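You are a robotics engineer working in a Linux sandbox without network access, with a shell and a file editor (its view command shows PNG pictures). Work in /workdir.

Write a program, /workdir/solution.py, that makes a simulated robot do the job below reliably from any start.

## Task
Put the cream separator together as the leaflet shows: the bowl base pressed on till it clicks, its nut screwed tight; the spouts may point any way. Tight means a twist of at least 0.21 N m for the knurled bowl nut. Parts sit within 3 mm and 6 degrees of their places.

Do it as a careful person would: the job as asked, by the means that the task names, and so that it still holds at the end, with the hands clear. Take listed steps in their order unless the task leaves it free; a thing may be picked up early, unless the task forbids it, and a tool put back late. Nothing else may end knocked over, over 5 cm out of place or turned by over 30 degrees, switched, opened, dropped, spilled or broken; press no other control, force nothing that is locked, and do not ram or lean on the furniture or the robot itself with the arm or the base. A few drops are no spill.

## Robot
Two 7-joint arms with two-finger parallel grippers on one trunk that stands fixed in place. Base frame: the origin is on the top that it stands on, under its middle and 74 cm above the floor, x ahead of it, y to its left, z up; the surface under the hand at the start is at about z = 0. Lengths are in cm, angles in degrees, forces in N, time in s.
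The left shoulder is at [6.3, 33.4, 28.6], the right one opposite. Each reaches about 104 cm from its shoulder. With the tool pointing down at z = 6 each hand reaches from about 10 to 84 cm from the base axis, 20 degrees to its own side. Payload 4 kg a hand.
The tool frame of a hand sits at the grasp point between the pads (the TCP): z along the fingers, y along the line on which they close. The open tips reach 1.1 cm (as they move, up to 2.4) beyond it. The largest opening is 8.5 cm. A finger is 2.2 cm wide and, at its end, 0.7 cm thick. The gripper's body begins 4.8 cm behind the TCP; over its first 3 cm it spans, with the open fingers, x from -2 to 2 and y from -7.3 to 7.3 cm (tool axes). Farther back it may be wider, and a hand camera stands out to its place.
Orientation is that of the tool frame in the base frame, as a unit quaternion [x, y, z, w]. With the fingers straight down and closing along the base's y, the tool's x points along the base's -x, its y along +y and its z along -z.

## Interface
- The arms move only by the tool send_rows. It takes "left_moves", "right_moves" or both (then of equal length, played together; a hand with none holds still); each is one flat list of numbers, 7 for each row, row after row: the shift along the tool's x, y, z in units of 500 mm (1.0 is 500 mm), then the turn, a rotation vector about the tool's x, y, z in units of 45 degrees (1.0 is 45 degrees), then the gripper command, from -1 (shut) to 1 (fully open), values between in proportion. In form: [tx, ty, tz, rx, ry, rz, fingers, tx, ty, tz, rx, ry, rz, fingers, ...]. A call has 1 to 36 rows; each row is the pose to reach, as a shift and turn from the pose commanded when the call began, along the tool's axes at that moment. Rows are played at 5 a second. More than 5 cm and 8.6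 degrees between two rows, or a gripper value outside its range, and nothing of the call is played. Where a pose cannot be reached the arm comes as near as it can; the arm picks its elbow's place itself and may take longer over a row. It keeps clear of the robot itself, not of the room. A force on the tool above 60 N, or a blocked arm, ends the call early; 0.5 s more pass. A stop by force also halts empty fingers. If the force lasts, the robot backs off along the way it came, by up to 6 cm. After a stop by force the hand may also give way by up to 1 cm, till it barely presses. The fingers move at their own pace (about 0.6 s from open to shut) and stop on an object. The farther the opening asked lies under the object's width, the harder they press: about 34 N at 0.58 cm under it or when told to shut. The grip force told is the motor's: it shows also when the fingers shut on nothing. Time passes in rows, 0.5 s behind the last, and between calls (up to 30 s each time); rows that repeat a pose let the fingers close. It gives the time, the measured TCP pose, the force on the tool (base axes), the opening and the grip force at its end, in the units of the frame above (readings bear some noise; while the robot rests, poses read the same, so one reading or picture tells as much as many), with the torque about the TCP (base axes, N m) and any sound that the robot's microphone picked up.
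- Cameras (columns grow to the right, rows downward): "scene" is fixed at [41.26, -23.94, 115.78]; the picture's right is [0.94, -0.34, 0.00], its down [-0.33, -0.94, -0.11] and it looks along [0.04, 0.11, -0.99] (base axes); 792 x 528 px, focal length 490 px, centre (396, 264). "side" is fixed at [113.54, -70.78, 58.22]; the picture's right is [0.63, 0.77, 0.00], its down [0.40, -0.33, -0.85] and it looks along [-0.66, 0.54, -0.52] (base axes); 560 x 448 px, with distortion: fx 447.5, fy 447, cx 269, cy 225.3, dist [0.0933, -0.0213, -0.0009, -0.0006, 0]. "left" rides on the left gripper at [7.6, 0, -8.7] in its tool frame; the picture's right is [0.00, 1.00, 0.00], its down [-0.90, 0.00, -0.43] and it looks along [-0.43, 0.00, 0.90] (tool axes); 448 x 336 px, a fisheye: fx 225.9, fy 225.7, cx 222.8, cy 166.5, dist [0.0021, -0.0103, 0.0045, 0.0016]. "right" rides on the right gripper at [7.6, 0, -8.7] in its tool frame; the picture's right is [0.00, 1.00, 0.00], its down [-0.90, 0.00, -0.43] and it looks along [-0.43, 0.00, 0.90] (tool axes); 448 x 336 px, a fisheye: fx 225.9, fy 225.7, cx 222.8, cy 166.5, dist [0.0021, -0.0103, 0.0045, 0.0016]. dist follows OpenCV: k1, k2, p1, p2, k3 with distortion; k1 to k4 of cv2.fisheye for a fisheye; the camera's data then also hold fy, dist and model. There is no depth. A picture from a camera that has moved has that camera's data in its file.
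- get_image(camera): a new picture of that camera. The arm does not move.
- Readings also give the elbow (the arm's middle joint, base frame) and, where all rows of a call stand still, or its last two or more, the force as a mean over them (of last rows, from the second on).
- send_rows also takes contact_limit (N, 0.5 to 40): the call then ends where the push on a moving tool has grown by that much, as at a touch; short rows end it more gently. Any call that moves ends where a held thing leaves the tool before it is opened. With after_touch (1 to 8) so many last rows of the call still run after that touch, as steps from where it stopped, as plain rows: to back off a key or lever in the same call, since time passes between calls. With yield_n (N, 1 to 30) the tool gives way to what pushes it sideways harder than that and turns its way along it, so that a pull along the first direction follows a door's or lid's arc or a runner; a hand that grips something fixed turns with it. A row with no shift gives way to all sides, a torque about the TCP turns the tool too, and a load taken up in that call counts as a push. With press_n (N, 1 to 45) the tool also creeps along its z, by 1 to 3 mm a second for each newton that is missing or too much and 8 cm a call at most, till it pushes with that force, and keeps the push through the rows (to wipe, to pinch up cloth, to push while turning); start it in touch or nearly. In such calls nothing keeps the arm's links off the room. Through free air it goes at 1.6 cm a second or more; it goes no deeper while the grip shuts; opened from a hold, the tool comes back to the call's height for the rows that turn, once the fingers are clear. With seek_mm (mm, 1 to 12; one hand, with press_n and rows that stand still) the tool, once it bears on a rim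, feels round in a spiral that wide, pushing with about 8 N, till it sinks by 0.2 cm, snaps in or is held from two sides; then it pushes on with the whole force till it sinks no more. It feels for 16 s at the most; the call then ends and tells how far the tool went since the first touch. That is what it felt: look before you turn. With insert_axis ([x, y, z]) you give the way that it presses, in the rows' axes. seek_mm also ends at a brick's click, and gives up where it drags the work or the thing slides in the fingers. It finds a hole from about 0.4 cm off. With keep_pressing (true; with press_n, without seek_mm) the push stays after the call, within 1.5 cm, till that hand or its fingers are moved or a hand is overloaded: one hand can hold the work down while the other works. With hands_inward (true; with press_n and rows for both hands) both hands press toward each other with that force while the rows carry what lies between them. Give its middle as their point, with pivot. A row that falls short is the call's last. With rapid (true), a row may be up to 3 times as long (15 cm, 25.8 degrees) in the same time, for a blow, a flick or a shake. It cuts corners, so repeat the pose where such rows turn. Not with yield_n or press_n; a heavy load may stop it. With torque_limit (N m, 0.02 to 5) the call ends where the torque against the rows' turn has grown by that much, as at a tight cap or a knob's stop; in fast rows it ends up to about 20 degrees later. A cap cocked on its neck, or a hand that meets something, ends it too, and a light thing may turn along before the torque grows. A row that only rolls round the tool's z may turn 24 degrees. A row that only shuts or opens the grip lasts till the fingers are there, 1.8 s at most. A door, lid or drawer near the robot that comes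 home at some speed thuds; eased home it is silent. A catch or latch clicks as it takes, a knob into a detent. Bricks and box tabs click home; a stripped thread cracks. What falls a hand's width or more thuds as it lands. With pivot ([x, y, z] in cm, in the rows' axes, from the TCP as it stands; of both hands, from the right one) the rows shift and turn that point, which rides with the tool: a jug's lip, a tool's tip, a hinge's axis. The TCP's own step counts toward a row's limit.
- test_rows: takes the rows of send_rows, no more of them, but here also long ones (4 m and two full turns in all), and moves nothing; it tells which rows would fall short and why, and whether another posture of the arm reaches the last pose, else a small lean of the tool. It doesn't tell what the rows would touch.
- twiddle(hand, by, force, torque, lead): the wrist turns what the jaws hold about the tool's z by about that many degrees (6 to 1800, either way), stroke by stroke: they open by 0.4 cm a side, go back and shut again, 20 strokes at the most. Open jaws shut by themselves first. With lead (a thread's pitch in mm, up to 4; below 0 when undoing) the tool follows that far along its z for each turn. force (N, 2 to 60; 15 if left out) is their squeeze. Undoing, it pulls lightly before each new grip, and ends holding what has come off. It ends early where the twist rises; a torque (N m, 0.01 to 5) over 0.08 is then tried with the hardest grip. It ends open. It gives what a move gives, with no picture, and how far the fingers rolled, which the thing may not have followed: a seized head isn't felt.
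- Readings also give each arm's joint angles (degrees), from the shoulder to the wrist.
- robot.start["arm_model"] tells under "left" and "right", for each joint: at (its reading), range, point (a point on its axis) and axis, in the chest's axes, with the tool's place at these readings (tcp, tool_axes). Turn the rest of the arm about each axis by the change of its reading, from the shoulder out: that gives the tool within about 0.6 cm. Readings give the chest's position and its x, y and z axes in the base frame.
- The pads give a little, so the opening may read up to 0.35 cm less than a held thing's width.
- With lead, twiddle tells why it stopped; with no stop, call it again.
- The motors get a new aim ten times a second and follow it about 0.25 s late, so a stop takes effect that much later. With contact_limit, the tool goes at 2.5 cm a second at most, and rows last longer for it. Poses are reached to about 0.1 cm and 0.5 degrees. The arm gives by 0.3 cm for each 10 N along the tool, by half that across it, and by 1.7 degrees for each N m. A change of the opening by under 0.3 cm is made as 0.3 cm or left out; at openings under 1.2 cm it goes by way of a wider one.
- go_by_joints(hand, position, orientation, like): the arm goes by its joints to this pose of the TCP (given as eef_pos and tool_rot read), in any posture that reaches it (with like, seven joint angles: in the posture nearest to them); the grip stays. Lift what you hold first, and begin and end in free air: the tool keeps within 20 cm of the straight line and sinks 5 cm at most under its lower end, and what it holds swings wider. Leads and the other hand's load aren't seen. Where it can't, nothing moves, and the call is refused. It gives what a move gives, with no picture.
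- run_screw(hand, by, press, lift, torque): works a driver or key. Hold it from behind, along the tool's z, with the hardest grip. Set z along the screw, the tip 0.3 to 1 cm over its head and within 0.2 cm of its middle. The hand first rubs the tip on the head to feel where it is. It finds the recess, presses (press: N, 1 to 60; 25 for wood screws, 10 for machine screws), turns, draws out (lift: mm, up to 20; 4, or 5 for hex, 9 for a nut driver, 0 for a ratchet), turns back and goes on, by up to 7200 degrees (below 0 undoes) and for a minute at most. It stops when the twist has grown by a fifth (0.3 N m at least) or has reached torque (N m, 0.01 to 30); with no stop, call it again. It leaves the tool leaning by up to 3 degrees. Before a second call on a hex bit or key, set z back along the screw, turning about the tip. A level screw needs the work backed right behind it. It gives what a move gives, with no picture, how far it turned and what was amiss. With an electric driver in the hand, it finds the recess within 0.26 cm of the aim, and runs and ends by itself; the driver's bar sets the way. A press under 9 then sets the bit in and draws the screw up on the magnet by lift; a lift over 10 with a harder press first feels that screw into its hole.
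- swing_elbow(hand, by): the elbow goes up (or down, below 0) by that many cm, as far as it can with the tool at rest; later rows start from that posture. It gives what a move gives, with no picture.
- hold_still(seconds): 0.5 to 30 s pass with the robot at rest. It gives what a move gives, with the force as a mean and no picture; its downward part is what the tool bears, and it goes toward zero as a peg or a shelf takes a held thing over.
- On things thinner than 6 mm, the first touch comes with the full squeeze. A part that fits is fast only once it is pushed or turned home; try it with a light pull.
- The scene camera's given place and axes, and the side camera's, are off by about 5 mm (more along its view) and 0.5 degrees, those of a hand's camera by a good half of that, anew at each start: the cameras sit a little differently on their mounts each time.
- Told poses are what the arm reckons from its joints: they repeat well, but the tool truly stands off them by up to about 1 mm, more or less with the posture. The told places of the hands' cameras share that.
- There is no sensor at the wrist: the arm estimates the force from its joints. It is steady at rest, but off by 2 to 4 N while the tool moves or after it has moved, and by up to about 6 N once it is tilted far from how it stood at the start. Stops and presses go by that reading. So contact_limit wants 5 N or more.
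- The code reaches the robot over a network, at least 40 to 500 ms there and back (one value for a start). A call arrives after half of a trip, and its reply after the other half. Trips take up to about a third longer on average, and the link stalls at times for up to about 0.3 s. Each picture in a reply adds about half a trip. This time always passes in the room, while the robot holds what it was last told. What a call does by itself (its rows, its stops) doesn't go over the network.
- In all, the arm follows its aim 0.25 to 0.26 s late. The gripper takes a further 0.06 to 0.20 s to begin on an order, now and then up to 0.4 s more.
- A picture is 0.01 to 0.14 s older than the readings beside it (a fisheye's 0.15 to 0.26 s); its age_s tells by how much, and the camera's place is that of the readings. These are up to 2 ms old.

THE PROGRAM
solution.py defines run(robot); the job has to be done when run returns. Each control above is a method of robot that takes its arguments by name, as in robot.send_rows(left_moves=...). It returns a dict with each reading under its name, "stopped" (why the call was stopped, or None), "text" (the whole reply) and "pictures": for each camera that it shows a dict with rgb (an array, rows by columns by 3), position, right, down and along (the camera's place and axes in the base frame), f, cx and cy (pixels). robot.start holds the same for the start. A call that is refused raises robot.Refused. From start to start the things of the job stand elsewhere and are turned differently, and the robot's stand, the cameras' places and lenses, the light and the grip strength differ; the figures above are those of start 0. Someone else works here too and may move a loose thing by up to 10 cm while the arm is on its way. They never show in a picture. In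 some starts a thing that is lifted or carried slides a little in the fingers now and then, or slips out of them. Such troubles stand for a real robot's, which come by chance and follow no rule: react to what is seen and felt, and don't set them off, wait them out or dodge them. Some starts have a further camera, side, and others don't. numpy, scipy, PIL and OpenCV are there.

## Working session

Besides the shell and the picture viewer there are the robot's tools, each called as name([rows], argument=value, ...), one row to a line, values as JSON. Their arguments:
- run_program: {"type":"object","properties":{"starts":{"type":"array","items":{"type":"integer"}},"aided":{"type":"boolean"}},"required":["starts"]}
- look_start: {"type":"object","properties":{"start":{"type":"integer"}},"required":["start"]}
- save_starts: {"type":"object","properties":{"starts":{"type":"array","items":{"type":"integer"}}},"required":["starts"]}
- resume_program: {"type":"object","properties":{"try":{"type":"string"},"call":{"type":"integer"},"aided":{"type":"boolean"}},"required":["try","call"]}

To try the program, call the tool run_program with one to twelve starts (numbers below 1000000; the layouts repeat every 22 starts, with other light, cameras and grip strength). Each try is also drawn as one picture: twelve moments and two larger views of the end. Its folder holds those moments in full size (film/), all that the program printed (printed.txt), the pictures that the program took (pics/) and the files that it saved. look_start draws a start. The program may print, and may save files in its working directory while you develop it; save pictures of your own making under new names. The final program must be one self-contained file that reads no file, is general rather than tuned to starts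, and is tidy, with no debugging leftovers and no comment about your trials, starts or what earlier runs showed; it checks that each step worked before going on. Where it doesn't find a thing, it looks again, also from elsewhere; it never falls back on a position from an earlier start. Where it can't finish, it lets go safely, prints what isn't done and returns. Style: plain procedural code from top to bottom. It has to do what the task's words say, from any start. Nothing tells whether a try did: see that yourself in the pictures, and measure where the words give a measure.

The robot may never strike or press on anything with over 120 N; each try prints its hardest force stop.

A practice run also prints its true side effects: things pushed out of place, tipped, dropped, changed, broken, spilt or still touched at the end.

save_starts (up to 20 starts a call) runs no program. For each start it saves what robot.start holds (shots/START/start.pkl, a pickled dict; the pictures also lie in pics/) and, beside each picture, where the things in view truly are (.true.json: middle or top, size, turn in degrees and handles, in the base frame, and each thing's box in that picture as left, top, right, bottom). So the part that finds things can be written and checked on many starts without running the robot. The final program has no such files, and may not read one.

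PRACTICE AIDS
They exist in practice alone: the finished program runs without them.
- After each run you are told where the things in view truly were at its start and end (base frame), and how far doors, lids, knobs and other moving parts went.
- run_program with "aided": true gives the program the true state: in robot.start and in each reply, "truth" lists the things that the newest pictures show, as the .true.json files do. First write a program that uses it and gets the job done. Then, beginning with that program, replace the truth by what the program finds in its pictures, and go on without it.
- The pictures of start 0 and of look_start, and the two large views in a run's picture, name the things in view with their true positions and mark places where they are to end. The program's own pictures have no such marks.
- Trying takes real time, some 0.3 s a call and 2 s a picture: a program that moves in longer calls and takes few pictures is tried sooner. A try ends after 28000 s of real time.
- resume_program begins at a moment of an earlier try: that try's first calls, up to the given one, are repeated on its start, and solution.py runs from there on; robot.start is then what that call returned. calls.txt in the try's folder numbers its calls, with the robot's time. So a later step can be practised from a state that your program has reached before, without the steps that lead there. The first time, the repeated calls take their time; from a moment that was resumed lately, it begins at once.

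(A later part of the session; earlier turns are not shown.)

View /workdir/tmp/m0.png

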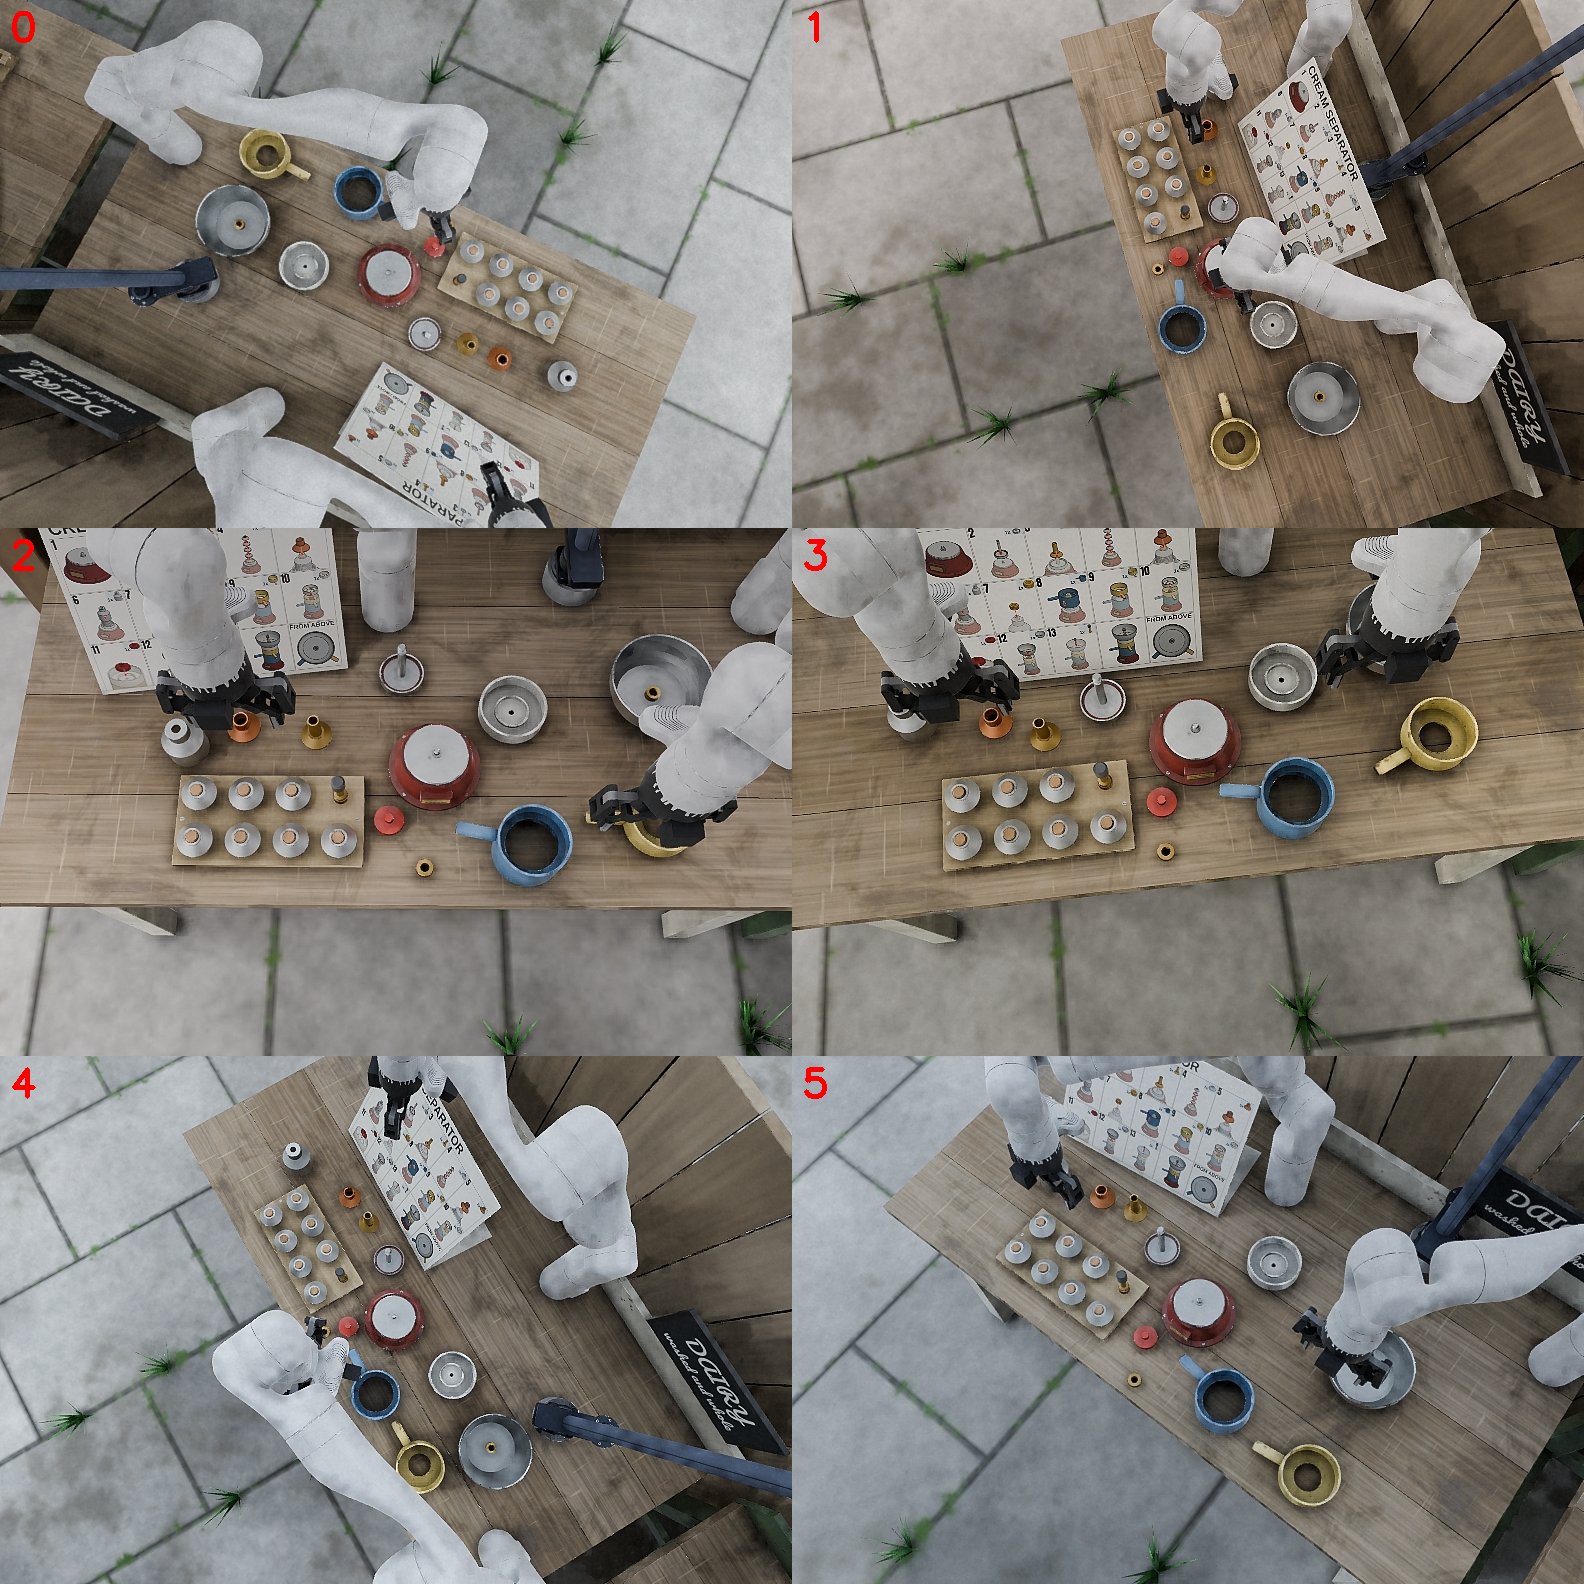

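View /workdir/tmp/m1.png

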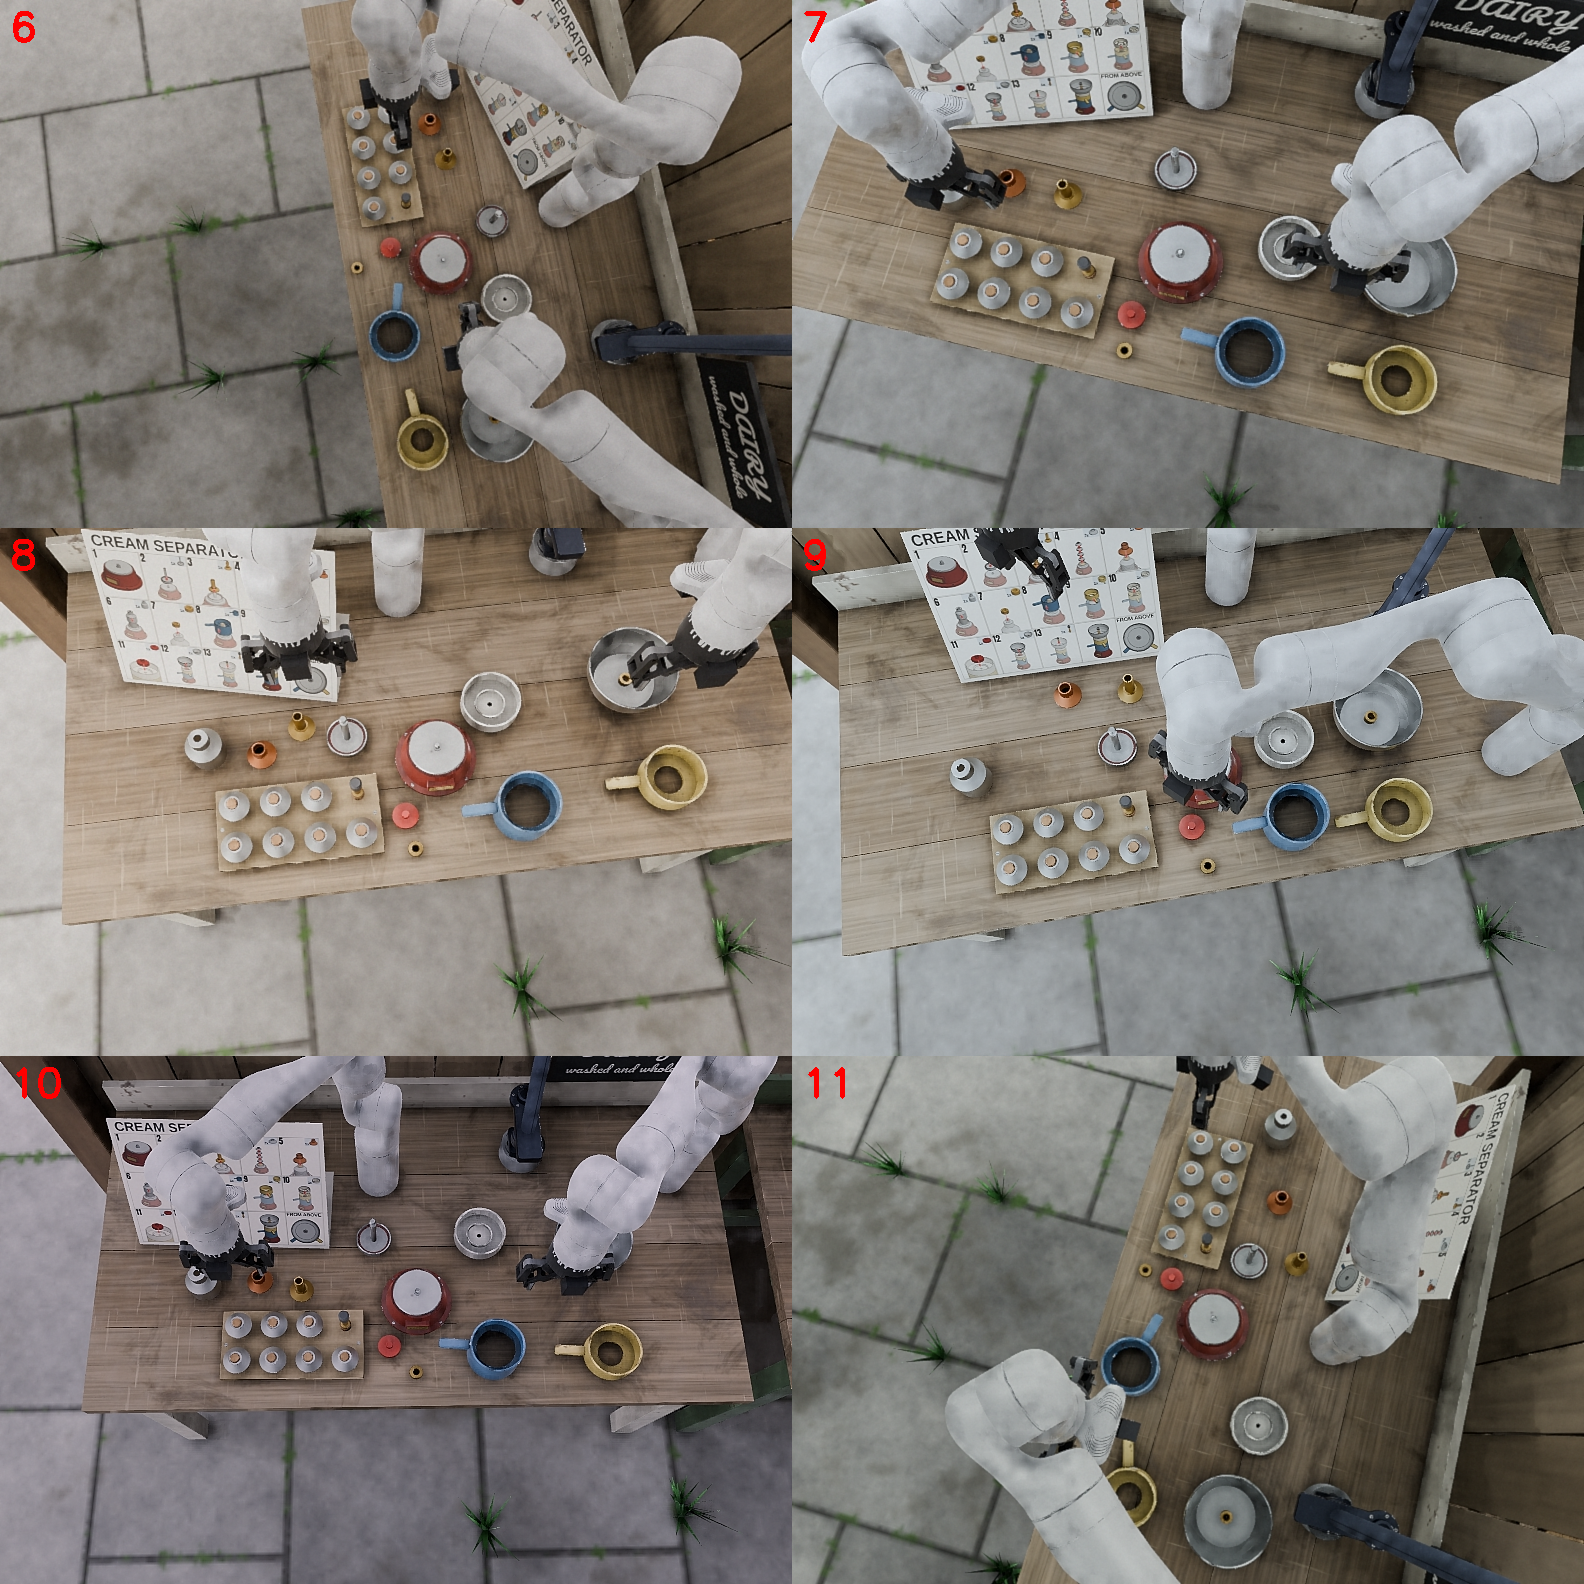

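View /workdir/tmp/m2.png

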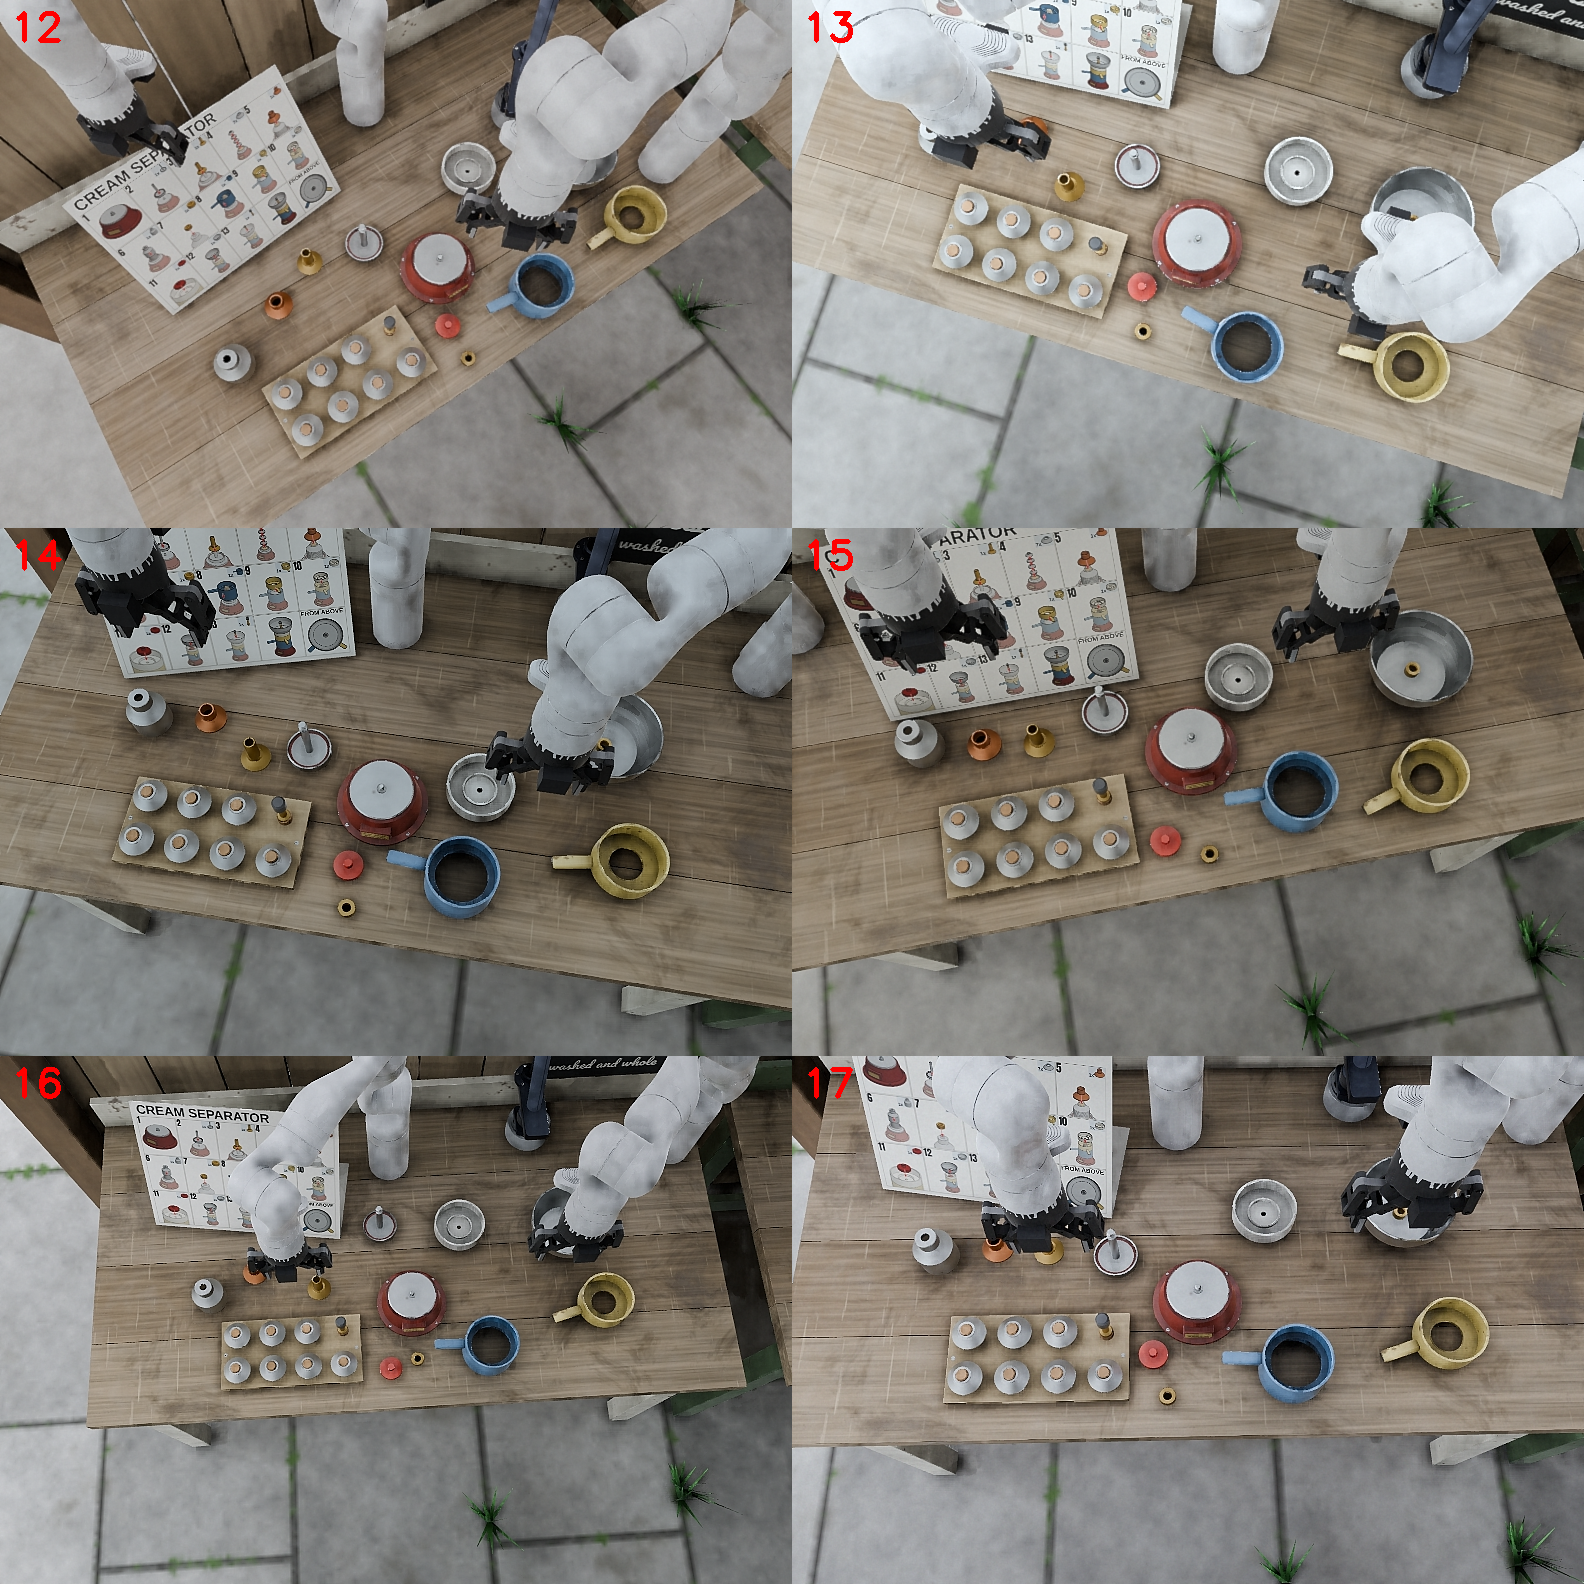

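```bash
cd /workdir; cat > tmp/t.py <<'E'
import json,glob,pickle,collections
import numpy as np
D=collections.defaultdict(list)
for s in range(40):
    T={}
    for c in ['scene','side','left','right']:
        try: j=json.load(open(f'shots/{s}/pics/000_{c}.true.json'))
        except Exception as e: continue
        for t in j['things']:
            key=(t['name'],tuple(t.get('centre',t.get('top',[0]))))
            T[key]=t
    st=pickle.load(open(f'shots/{s}/start.pkl','rb'))
    print(s,list(st['pictures']),st['left_eef_pos'],st['right_eef_pos'],st['chest position'],np.round(st['pictures']['scene']['position']),st['pictures']['scene']['rgb'].shape,st['pictures']['scene']['f'],st['pictures']['left']['rgb'].shape,st['pictures']['left']['f'],st['pictures']['left'].get('model'), sum(1 for k in T if k[0]=='bowl disc'))
    for k,t in T.items(): D[k[0]].append((s,t))
for n,l in D.items():
    print(n,len(l),l[0][1])
E
python3 tmp/t.py
```

```text
0 ['scene', 'right', 'left', 'side'] [53.85, -7.14, 28.74] [47.44, -57.69, 30.68] [-0.01, 0.01, 28.57] [ 41. -24. 116.] (528, 792, 3) 489.9 (336, 448, 3) 225.9 fisheye 7
1 ['scene', 'right', 'left', 'side'] [43.06, 16.13, 31.57] [42.42, -17.82, 33.33] [0.01, 0.02, 28.58] [ 56.  28. 153.] (528, 792, 3) 625.3 (336, 448, 3) 225.9 fisheye 7
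2 ['scene', 'right', 'left', 'side'] [54.32, -2.33, 31.13] [42.7, -50.31, 34.0] [-0.01, 0.02, 28.59] [ 79. -31. 113.] (528, 792, 3) 725.3 (336, 448, 3) 225.9 fisheye 7
3 ['scene', 'right', 'left', 'side'] [48.54, 39.7, 35.83] [45.09, -9.04, 30.6] [0.01, 0.0, 28.59] [ 84.  13. 112.] (528, 792, 3) 725.3 (336, 448, 3) 225.9 fisheye 7
4 ['scene', 'right', 'left', 'side'] [54.35, 0.68, 31.76] [50.75, -48.26, 32.28] [-0.01, -0.01, 28.57] [ 39.  -2. 115.] (528, 792, 3) 465.9 (336, 448, 3) 225.9 fisheye 7
5 ['scene', 'right', 'left', 'side'] [45.95, -1.48, 37.69] [47.12, -58.74, 28.49] [0.01, 0.0, 28.57] [ 83.   1. 141.] (528, 792, 3) 725.3 (336, 448, 3) 225.9 fisheye 7
6 ['scene', 'right', 'left', 'side'] [36.99, -7.19, 36.37] [42.03, -47.95, 35.71] [0.01, -0.02, 28.58] [ 47. -13. 118.] (528, 792, 3) 497.0 (336, 448, 3) 225.9 fisheye 7
7 ['scene', 'right', 'left', 'side'] [45.23, -8.08, 32.56] [44.79, -60.48, 27.31] [0.01, 0.0, 28.6] [ 69. -22. 115.] (528, 792, 3) 660.0 (336, 448, 3) 225.9 fisheye 7
8 ['scene', 'right', 'left', 'side'] [45.95, -0.42, 37.7] [38.37, -49.57, 36.39] [0.01, -0.01, 28.58] [ 80. -42. 119.] (528, 792, 3) 669.1 (336, 448, 3) 225.9 fisheye 7
9 ['scene', 'right', 'left', 'side'] [53.72, -7.89, 29.85] [41.7, -46.84, 33.13] [0.0, 0.0, 28.59] [ 75.   5. 111.] (528, 792, 3) 597.6 (336, 448, 3) 225.9 fisheye 7
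10 ['scene', 'right', 'left', 'side'] [45.85, -3.24, 37.32] [41.45, -57.26, 33.95] [-0.03, -0.01, 28.57] [ 88. -31. 150.] (528, 792, 3) 725.3 (336, 448, 3) 225.9 fisheye 7
11 ['scene', 'right', 'left', 'side'] [45.63, -5.7, 37.77] [41.91, -62.51, 28.44] [0.01, -0.0, 28.58] [ 31.  -9. 118.] (528, 792, 3) 571.2 (336, 448, 3) 225.9 fisheye 7
12 ['scene', 'right', 'left', 'side'] [45.93, -2.11, 37.7] [41.19, -57.7, 30.89] [0.01, -0.0, 28.57] [ 77. -11. 109.] (528, 792, 3) 565.1 (336, 448, 3) 225.9 fisheye 7
13 ['scene', 'right', 'left', 'side'] [45.19, -8.46, 29.8] [40.83, -55.61, 37.08] [0.01, -0.03, 28.58] [ 55. -28. 117.] (528, 792, 3) 690.0 (336, 448, 3) 225.9 fisheye 7
14 ['scene', 'right', 'left', 'side'] [45.22, -8.34, 27.3] [37.45, -56.91, 37.7] [0.01, 0.01, 28.57] [ 83. -20. 109.] (528, 792, 3) 690.3 (336, 448, 3) 225.9 fisheye 7
15 ['scene', 'right', 'left', 'side'] [41.2, 47.27, 29.98] [37.54, 1.82, 36.61] [-0.02, 0.0, 28.59] [ 83.  21. 113.] (528, 792, 3) 725.3 (336, 448, 3) 225.9 fisheye 7
16 ['scene', 'right', 'left', 'side'] [45.69, -4.61, 37.69] [42.01, -52.29, 26.7] [0.01, 0.0, 28.58] [ 91. -36. 151.] (528, 792, 3) 725.3 (336, 448, 3) 225.9 fisheye 7
17 ['scene', 'right', 'left', 'side'] [45.51, -6.78, 37.73] [43.27, -49.76, 28.72] [-0.01, 0.01, 28.59] [ 85. -33. 115.] (528, 792, 3) 711.8 (336, 448, 3) 225.9 fisheye 7
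18 ['scene', 'right', 'left', 'side'] [45.9, -1.81, 37.75] [40.97, -63.11, 27.96] [-0.01, 0.01, 28.59] [ 49. -22. 121.] (528, 792, 3) 470.7 (336, 448, 3) 225.9 fisheye 7
19 ['scene', 'right', 'left', 'side'] [54.27, 1.97, 31.31] [40.51, -47.9, 33.25] [-0.01, -0.01, 28.58] [ 43. -15. 121.] (528, 792, 3) 622.6 (336, 448, 3) 225.9 fisheye 7
20 ['scene', 'right', 'left', 'side'] [45.96, -0.82, 37.71] [37.53, -50.18, 34.63] [-0.0, -0.01, 28.57] [ 72. -37. 121.] (528, 792, 3) 692.0 (336, 448, 3) 225.9 fisheye 7
21 ['scene', 'right', 'left', 'side'] [44.46, 50.45, 32.08] [45.05, 9.02, 28.02] [0.01, -0.03, 28.57] [ 86.  20. 148.] (528, 792, 3) 725.3 (336, 448, 3) 225.9 fisheye 7
22 ['scene', 'right', 'left', 'side'] [54.37, 1.18, 31.23] [48.32, -49.37, 34.95] [-0.01, -0.0, 28.57] [ 78.  -4. 114.] (528, 792, 3) 647.6 (336, 448, 3) 225.9 fisheye 7
23 ['scene', 'right', 'left', 'side'] [43.93, 13.28, 32.67] [49.03, -23.47, 31.43] [-0.0, 0.02, 28.59] [ 76.  -0. 116.] (528, 792, 3) 683.9 (336, 448, 3) 225.9 fisheye 7
24 ['scene', 'right', 'left', 'side'] [45.31, -8.2, 32.41] [40.71, -60.53, 33.43] [0.0, 0.01, 28.59] [ 93. -41. 144.] (528, 792, 3) 725.3 (336, 448, 3) 225.9 fisheye 7
25 ['scene', 'right', 'left', 'side'] [50.18, 40.41, 27.95] [36.9, -7.54, 36.58] [0.0, 0.0, 28.6] [ 60.  23. 118.] (528, 792, 3) 652.2 (336, 448, 3) 225.9 fisheye 7
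26 ['scene', 'right', 'left', 'side'] [45.94, 1.84, 36.33] [47.77, -49.39, 29.72] [0.01, -0.0, 28.59] [ 73.  21. 108.] (528, 792, 3) 724.8 (336, 448, 3) 225.9 fisheye 7
27 ['scene', 'right', 'left', 'side'] [36.97, -7.03, 37.5] [40.62, -60.8, 34.93] [0.01, -0.01, 28.56] [ 58. -20. 114.] (528, 792, 3) 503.7 (336, 448, 3) 225.9 fisheye 7
28 ['scene', 'right', 'left', 'side'] [54.2, -3.03, 30.0] [47.25, -51.61, 28.85] [-0.0, 0.0, 28.57] [ 81.  -1. 146.] (528, 792, 3) 725.3 (336, 448, 3) 225.9 fisheye 7
29 ['scene', 'right', 'left', 'side'] [45.9, -0.98, 36.66] [45.59, -48.81, 29.92] [-0.01, -0.0, 28.57] [ 68. -24. 115.] (528, 792, 3) 643.0 (336, 448, 3) 225.9 fisheye 7
30 ['scene', 'right', 'left', 'side'] [45.36, -7.55, 37.69] [36.9, -54.31, 32.15] [-0.01, 0.01, 28.58] [ 75. -22. 121.] (528, 792, 3) 724.9 (336, 448, 3) 225.9 fisheye 7
31 ['scene', 'right', 'left', 'side'] [45.31, -7.71, 37.65] [38.98, -55.16, 29.81] [0.01, -0.0, 28.58] [ 83.  -3. 106.] (528, 792, 3) 599.2 (336, 448, 3) 225.9 fisheye 7
32 ['scene', 'right', 'left', 'side'] [54.38, -1.37, 29.98] [46.41, -48.03, 31.6] [0.01, -0.0, 28.57] [ 93. -28. 148.] (528, 792, 3) 725.3 (336, 448, 3) 225.9 fisheye 7
33 ['scene', 'right', 'left', 'side'] [45.58, -5.51, 37.67] [39.63, -48.63, 37.01] [0.01, 0.02, 28.57] [ 74. -70. 146.] (528, 792, 3) 725.3 (336, 448, 3) 225.9 fisheye 7
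34 ['scene', 'right', 'left', 'side'] [45.97, -1.17, 37.42] [40.52, -47.87, 35.16] [0.0, 0.03, 28.58] [ 88.  -4. 144.] (528, 792, 3) 725.3 (336, 448, 3) 225.9 fisheye 7
35 ['scene', 'right', 'left', 'side'] [54.26, -2.87, 30.18] [36.39, -47.15, 37.28] [0.01, 0.01, 28.59] [ 72. -42. 114.] (528, 792, 3) 632.1 (336, 448, 3) 225.9 fisheye 7
36 ['scene', 'right', 'left', 'side'] [45.75, -4.69, 37.68] [42.56, -55.04, 34.43] [0.0, 0.01, 28.57] [ 81. -12. 108.] (528, 792, 3) 725.3 (336, 448, 3) 225.9 fisheye 7
37 ['scene', 'right', 'left', 'side'] [43.7, 55.45, 30.08] [37.39, 4.27, 27.13] [0.0, -0.01, 28.57] [ 80.  22. 114.] (528, 792, 3) 706.4 (336, 448, 3) 225.9 fisheye 7
38 ['scene', 'right', 'left', 'side'] [45.19, -8.52, 32.85] [43.55, -62.42, 29.6] [-0.01, -0.0, 28.59] [ 97. -35. 149.] (528, 792, 3) 725.3 (336, 448, 3) 225.9 fisheye 7
39 ['scene', 'right', 'left', 'side'] [54.29, -2.22, 31.0] [39.22, -48.96, 34.65] [0.0, -0.02, 28.57] [ 74. -31. 119.] (528, 792, 3) 706.5 (336, 448, 3) 225.9 fisheye 7
bowl distributor 40 {'name': 'bowl distributor', 'centre': [55.2, -34.8, 3.0], 'size': [5.2, 4.9, 6.0], 'yaw': 139.0, 'tilt': 0, 'foot_top_z': [0.0, 6.0], 'box': [324, 138, 353, 166]}
bowl disc 280 {'name': 'bowl disc', 'centre': [79.2, -30.7, 3.5], 'size': [5.6, 5.6, 1.9], 'yaw': 135.0, 'tilt': 0, 'foot_top_z': [2.6, 4.5]}
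necked disc 40 {'name': 'necked disc', 'centre': [61.1, -40.5, 1.7], 'size': [5.6, 5.6, 3.4], 'yaw': 148.0, 'tilt': 0, 'foot_top_z': [0.0, 3.4], 'box': [293, 164, 319, 190]}
bowl hood 40 {'name': 'bowl hood', 'centre': [72.5, -48.3, 3.9], 'size': [6.8, 6.6, 7.8], 'yaw': 142.0, 'tilt': 0, 'foot_top_z': [0.0, 7.8], 'box': [250, 208, 284, 250]}
skim milk spout 40 {'name': 'skim milk spout', 'centre': [44.8, 4.3, 3.7], 'size': [17.5, 11.0, 7.4], 'yaw': -51.0, 'tilt': 0, 'foot_top_z': [0.0, 7.4], 'box': [438, 85, 479, 149]}
cream spout 40 {'name': 'cream spout', 'centre': [26.9, 21.4, 2.4], 'size': [17.5, 11.0, 4.8], 'yaw': -48.0, 'tilt': 0, 'foot_top_z': [0.0, 4.8]}
float chamber 40 {'name': 'float chamber', 'centre': [25.1, -5.0, 1.7], 'size': [11.2, 11.0, 3.4], 'yaw': 129.0, 'tilt': 0, 'foot_top_z': [0.0, 3.4], 'box': [414, -3, 468, 74]}
milk float 40 {'name': 'milk float', 'centre': [55.6, -10.7, 1.2], 'size': [4.8, 4.8, 2.3], 'yaw': 139.0, 'tilt': 0, 'foot_top_z': [0.0, 2.3], 'box': [405, 146, 420, 165]}
milk tank 40 {'name': 'milk tank', 'centre': [13.6, 9.5, 3.6], 'size': [16.5, 16.5, 7.1], 'yaw': 146.0, 'tilt': 0, 'foot_top_z': [0.0, 7.1]}
tap plug 40 {'name': 'tap plug', 'centre': [57.9, -20.2, 5.1], 'size': [2.2, 2.2, 7.3], 'yaw': 135.0, 'tilt': 0, 'foot_top_z': [1.4, 8.7], 'box': [386, 163, 408, 185]}
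```

```bash
cd /workdir; cat > tmp/crop.py <<'E'
import cv2,sys
f,x0,y0,x1,y1,k,o=sys.argv[1:8]
im=cv2.imread(f)[int(y0):int(y1),int(x0):int(x1)]
cv2.imwrite(o,cv2.resize(im,None,fx=float(k),fy=float(k),interpolation=cv2.INTER_CUBIC))
E
cat > tmp/m.py <<'E'
import cv2,numpy as np
ims=[]
for s in range(0,20):
    im=cv2.resize(cv2.imread(f'shots/{s}/pics/000_side.png'),None,fx=.7,fy=.7,interpolation=cv2.INTER_AREA)
    cv2.putText(im,str(s),(10,40),0,1.3,(0,0,255),3)
    ims.append(im)
cv2.imwrite(f'tmp/m0.png',np.vstack([np.hstack(ims[i:i+4]) for i in range(0,20,4)]))
E
python3 tmp/m.py; python3 tmp/crop.py shots/15/pics/000_scene.png 20 0 360 200 4 tmp/c.png
```

```text
(no output)
```

View /workdir/tmp/m0.png

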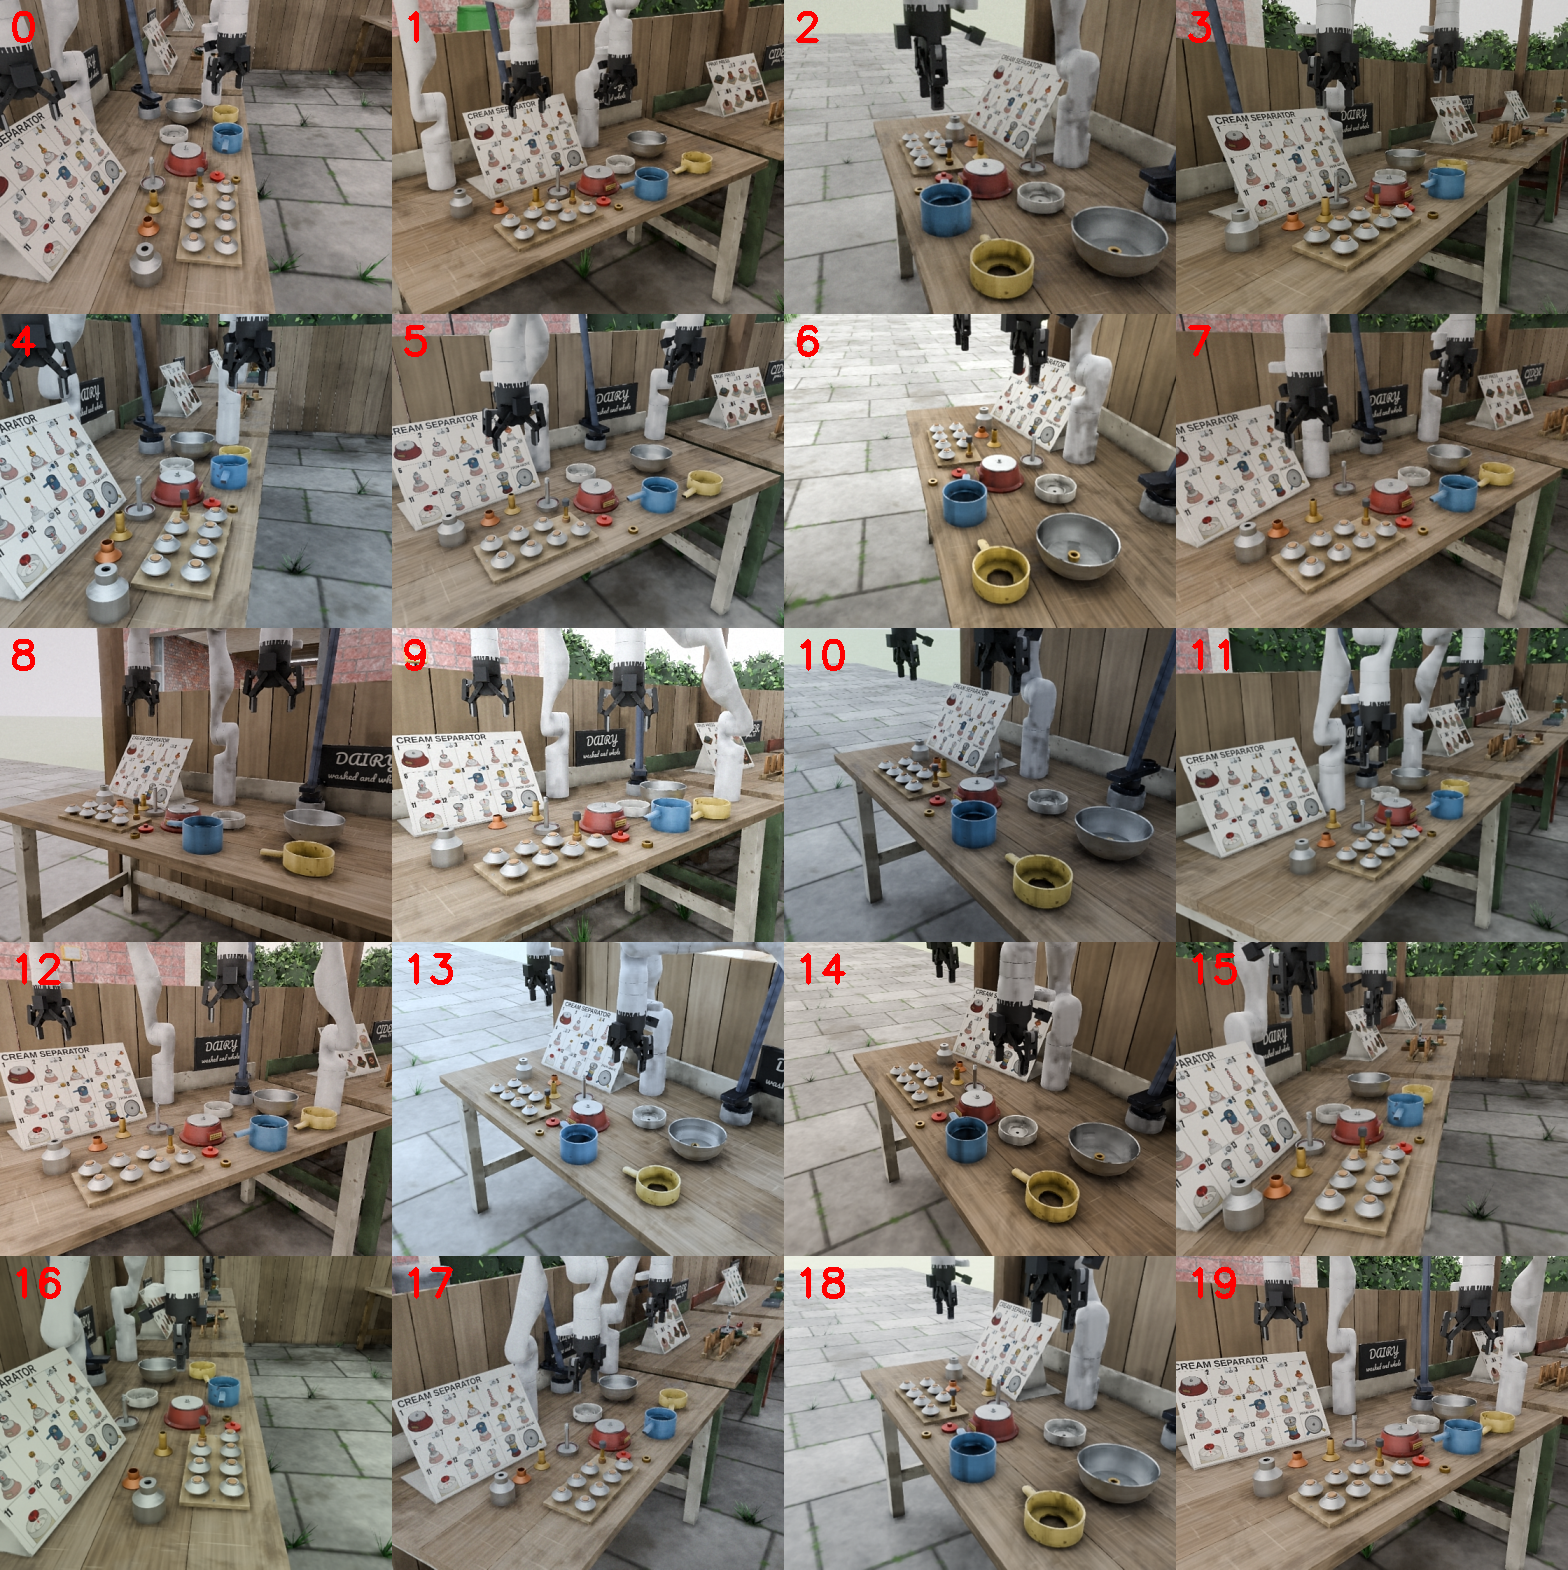

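```bash
cd /workdir; cat > tmp/truth.py <<'E'
import json,pickle
import numpy as np
def truth(s):
    T={}
    for c in ['scene','side','left','right']:
        try: j=json.load(open(f'/workdir/shots/{s}/pics/000_{c}.true.json'))
        except Exception as e: continue
        for t in j['things']:
            key=(t['name'],tuple(t.get('centre',t.get('top',[0]))))
            T[key]=t
    return list(T.values())
def start(s): return pickle.load(open(f'/workdir/shots/{s}/start.pkl','rb'))
E
cat > tmp/t.py <<'E'
import sys; sys.path.insert(0,'tmp')
from truth import *
names=['bowl distributor','necked disc','bowl hood','skim milk spout','cream spout','float chamber','milk float','milk tank','tap plug']
print(names)
for s in range(26):
    T=truth(s); st=start(s)
    d={t['name']:t for t in T}
    print(s,' '.join('%5.1f,%5.1f,%4d|'%(d[n]['centre'][0],d[n]['centre'][1],d[n]['yaw']) for n in names), st['arm_model']['left']['point'][0][:2],st['arm_model']['right']['point'][0][:2])
E
python3 tmp/t.py
```

```text
['bowl distributor', 'necked disc', 'bowl hood', 'skim milk spout', 'cream spout', 'float chamber', 'milk float', 'milk tank', 'tap plug']
0  55.2,-34.8, 139|  61.1,-40.5, 148|  72.5,-48.3, 142|  44.8,  4.3, -51|  26.9, 21.4, -48|  25.1, -5.0, 129|  55.6,-10.7, 139|  13.6,  9.5, 146|  57.9,-20.2, 135| [6.0, 33.0] [6.0, -33.0]
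1  38.4,-14.0,  84|  34.8,-25.3,  69|  28.7,-35.3, 114|  54.9, 18.4,-103|  51.5, 47.0, -94|  34.4, 26.7,  60|  51.2,  4.0,  90|  29.2, 46.1,  95|  46.7, -5.3,  90| [6.0, 33.0] [6.0, -33.0]
2  30.4,-44.7,  89|  29.0,-57.0,  95|  32.7,-65.9,  93|  49.6,-13.6,-103|  45.4,  7.6, -94|  26.3,-12.0, 106|  45.4,-32.4,  90|  23.0, 12.0,  83|  41.7,-40.2,  90| [6.0, 33.0] [6.0, -33.0]
3  37.1, -4.6,  80|  33.7,-12.7,  93|  32.1,-25.7,  58|  52.9, 31.0,-102|  46.4, 56.4, -67|  31.8, 35.8,  58|  50.8, 13.4,  83|  26.7, 55.2,  94|  46.7,  4.7,  90| [6.0, 33.0] [6.0, -33.0]
4  55.6,-35.7, 123|  62.0,-41.1, 159|  76.9,-46.5, 113|  44.9,  2.8, -45|  30.8, 16.5, -45|  26.2, -3.8, 132|  53.6, -8.9, 135|  13.2, 10.4, 137|  58.0,-20.2, 135| [6.0, 33.0] [6.0, -33.0]
5  30.8,-55.3, 100|  32.6,-63.2,  91|  35.4,-74.5,  62|  53.2,-17.3, -98|  55.3,  3.8, -84|  23.1,-23.9,  70|  52.1,-35.2,  93|  31.1,  4.3,  99|  46.7,-45.3,  90| [6.0, 33.0] [6.0, -33.0]
6  30.2,-49.6,  78|  32.5,-59.2,  99|  29.3,-67.9,  96|  48.9,-13.3,-104|  47.9, 11.0, -86|  22.9,-13.9, 116|  47.1,-30.6,  82|  30.7, 12.0,  91|  41.7,-40.2,  90| [6.0, 33.0] [6.0, -33.0]
7  33.3,-53.2,  93|  33.2,-64.2,  77|  37.3,-73.6, 111|  54.5,-18.1, -94|  53.4,  7.5, -89|  34.5,-11.4,  84|  52.3,-36.2,  70|  34.9,  8.0, 112|  46.7,-45.3,  90| [6.0, 33.0] [6.0, -33.0]
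8  32.0,-54.7,  87|  36.5,-62.6,  73|  34.8,-72.6,  58|  53.3,-18.5, -91|  50.6,  9.0, -93|  31.8,-18.3, 118|  51.7,-37.0,  87|  30.1,  8.2,  78|  46.7,-45.2,  90| [6.0, 33.0] [6.0, -33.0]
9  37.5,-35.2, 101|  45.5,-45.1, 165|  70.1,-48.6, 146|  44.0,  3.9, -43|  31.4, 18.9, -45|  29.2, -4.1, 124|  53.6, -8.8, 148|  15.3,  7.4, 128|  58.0,-20.2, 135| [6.0, 33.0] [6.0, -33.0]
10  33.1,-49.9,  76|  30.8,-59.1,  88|  31.8,-70.9,  60|  47.7,-12.1, -96|  48.3, 12.5, -95|  20.9,-10.7,  65|  46.2,-31.0,  90|  24.4, 13.0, 110|  41.7,-40.2,  90| [6.0, 33.0] [6.0, -33.0]
11  17.1,-47.6, 113|  24.0,-60.2, 118|  28.3,-75.8,  95|  43.6,-19.5,-102|  38.7,  4.9, -73|  16.6,-12.3, 114|  41.8,-37.0,  95|  18.3,  6.4,  91|  36.7,-45.3,  90| [6.0, 33.0] [6.0, -33.0]
12  43.9,-35.5, 126|  53.9,-39.2, 126|  67.0,-43.7, 121|  42.1,  7.9, -53|  22.7, 25.5, -44|  17.0, -7.7, 122|  51.1, -5.8, 117|  10.2, 13.5, 139|  54.4,-16.6, 135| [6.0, 33.0] [6.0, -33.0]
13  38.0,-53.7,  77|  30.9,-63.0,  53|  36.7,-76.5, 113|  54.5,-20.5,-103|  50.6,  6.3, -87|  24.4,-17.2,  99|  50.8,-36.7,  87|  27.1,  3.7,  86|  46.7,-45.3,  90| [6.0, 33.0] [6.0, -33.0]
14  36.1,-53.0,  75|  29.9,-62.6,  64|  31.6,-72.6, 113|  52.4,-18.7, -97|  46.1,  7.2, -82|  36.5,-14.2,  85|  52.8,-33.6,  72|  25.4,  5.7, 118|  46.7,-45.3,  90| [6.0, 33.0] [6.0, -33.0]
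15  34.8,  5.6, 107|  33.4, -3.4,  75|  32.1,-13.2,  86|  52.0, 41.8, -93|  54.1, 63.4, -74|  30.1, 40.2,  59|  55.3, 23.1,  92|  34.1, 69.4, 102|  46.7, 14.8,  90| [6.0, 33.0] [6.0, -33.0]
16  36.3,-50.2,  97|  31.5,-64.2,  78|  37.1,-73.9, 101|  52.4,-17.3, -94|  44.5,  8.8, -75|  23.8,-18.1,  92|  55.5,-35.4,  95|  26.1,  5.5,  97|  46.7,-45.3,  90| [6.0, 33.0] [6.0, -33.0]
17  30.8,-55.8,  96|  30.0,-64.8,  80|  31.5,-74.8,  67|  53.0,-17.7, -95|  49.1,  8.5, -73|  24.5,-17.8, 119|  50.3,-37.5,  91|  25.0,  6.3,  59|  46.7,-45.3,  90| [6.0, 33.0] [6.0, -33.0]
18  28.5,-54.7,  86|  38.3,-64.1,  86|  32.3,-76.0,  72|  54.9,-17.8,-100|  50.2,  7.2, -98|  25.4,-17.0,  68|  52.2,-35.9, 108|  30.9,  6.3,  97|  46.7,-45.3,  90| [6.0, 33.0] [6.0, -33.0]
19  51.2,-33.9, 126|  55.0,-42.7, 129|  69.2,-46.9, 136|  44.3,  2.9, -58|  27.7, 19.7, -43|  25.9, -3.8, 107|  54.2, -8.5, 141|  13.4,  9.4, 141|  58.0,-20.2, 135| [6.0, 33.0] [6.0, -33.0]
20  35.8,-52.7, 109|  26.5,-54.5, 100|  30.2,-73.4,  81|  54.3,-18.8, -97|  51.1,  7.4, -52|  28.1,-15.7, 107|  51.6,-33.8,  91|  28.7,  6.3,  90|  46.7,-45.3,  90| [6.0, 33.0] [6.0, -33.0]
21  35.2, 17.1,  60|  34.0, -2.7,  98|  31.4,-12.9,  92|  53.2, 41.2, -99|  53.4, 65.5, -75|  34.4, 45.8, 113|  51.7, 25.1,  66|  28.3, 65.5,  67|  46.7, 14.7,  90| [6.0, 33.0] [6.0, -33.0]
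22  55.2,-34.8, 139|  61.1,-40.5, 148|  72.5,-48.3, 142|  44.8,  4.3, -51|  26.9, 21.4, -48|  25.1, -5.0, 129|  55.6,-10.7, 139|  13.6,  9.5, 146|  57.9,-20.2, 135| [6.0, 33.0] [6.0, -33.0]
23  38.4,-14.0,  84|  34.8,-25.3,  69|  28.7,-35.3, 114|  54.9, 18.4,-103|  51.5, 47.0, -94|  34.4, 26.7,  60|  51.2,  4.0,  90|  29.2, 46.1,  95|  46.7, -5.3,  90| [6.0, 33.0] [6.0, -33.0]
24  30.3,-44.8,  89|  29.0,-57.0,  95|  32.7,-66.0,  93|  49.6,-13.6,-103|  45.4,  7.6, -94|  26.3,-12.0, 106|  45.4,-32.5,  90|  23.0, 12.0,  83|  41.7,-40.3,  90| [6.0, 33.0] [6.0, -33.0]
25  37.1, -4.6,  80|  33.7,-12.7,  93|  32.1,-25.7,  58|  52.9, 31.0,-102|  46.4, 56.4, -67|  31.8, 35.8,  58|  50.8, 13.4,  83|  26.7, 55.2,  94|  46.7,  4.7,  90| [6.0, 33.0] [6.0, -33.0]
```

```bash
cd /workdir; python3 tmp/crop.py shots/12/pics/000_scene.png 50 50 360 330 5 tmp/c.png;  python3 tmp/crop.py shots/19/pics/000_side.png 0 120 240 320 6 tmp/c2.png
```

```text
(no output)
```

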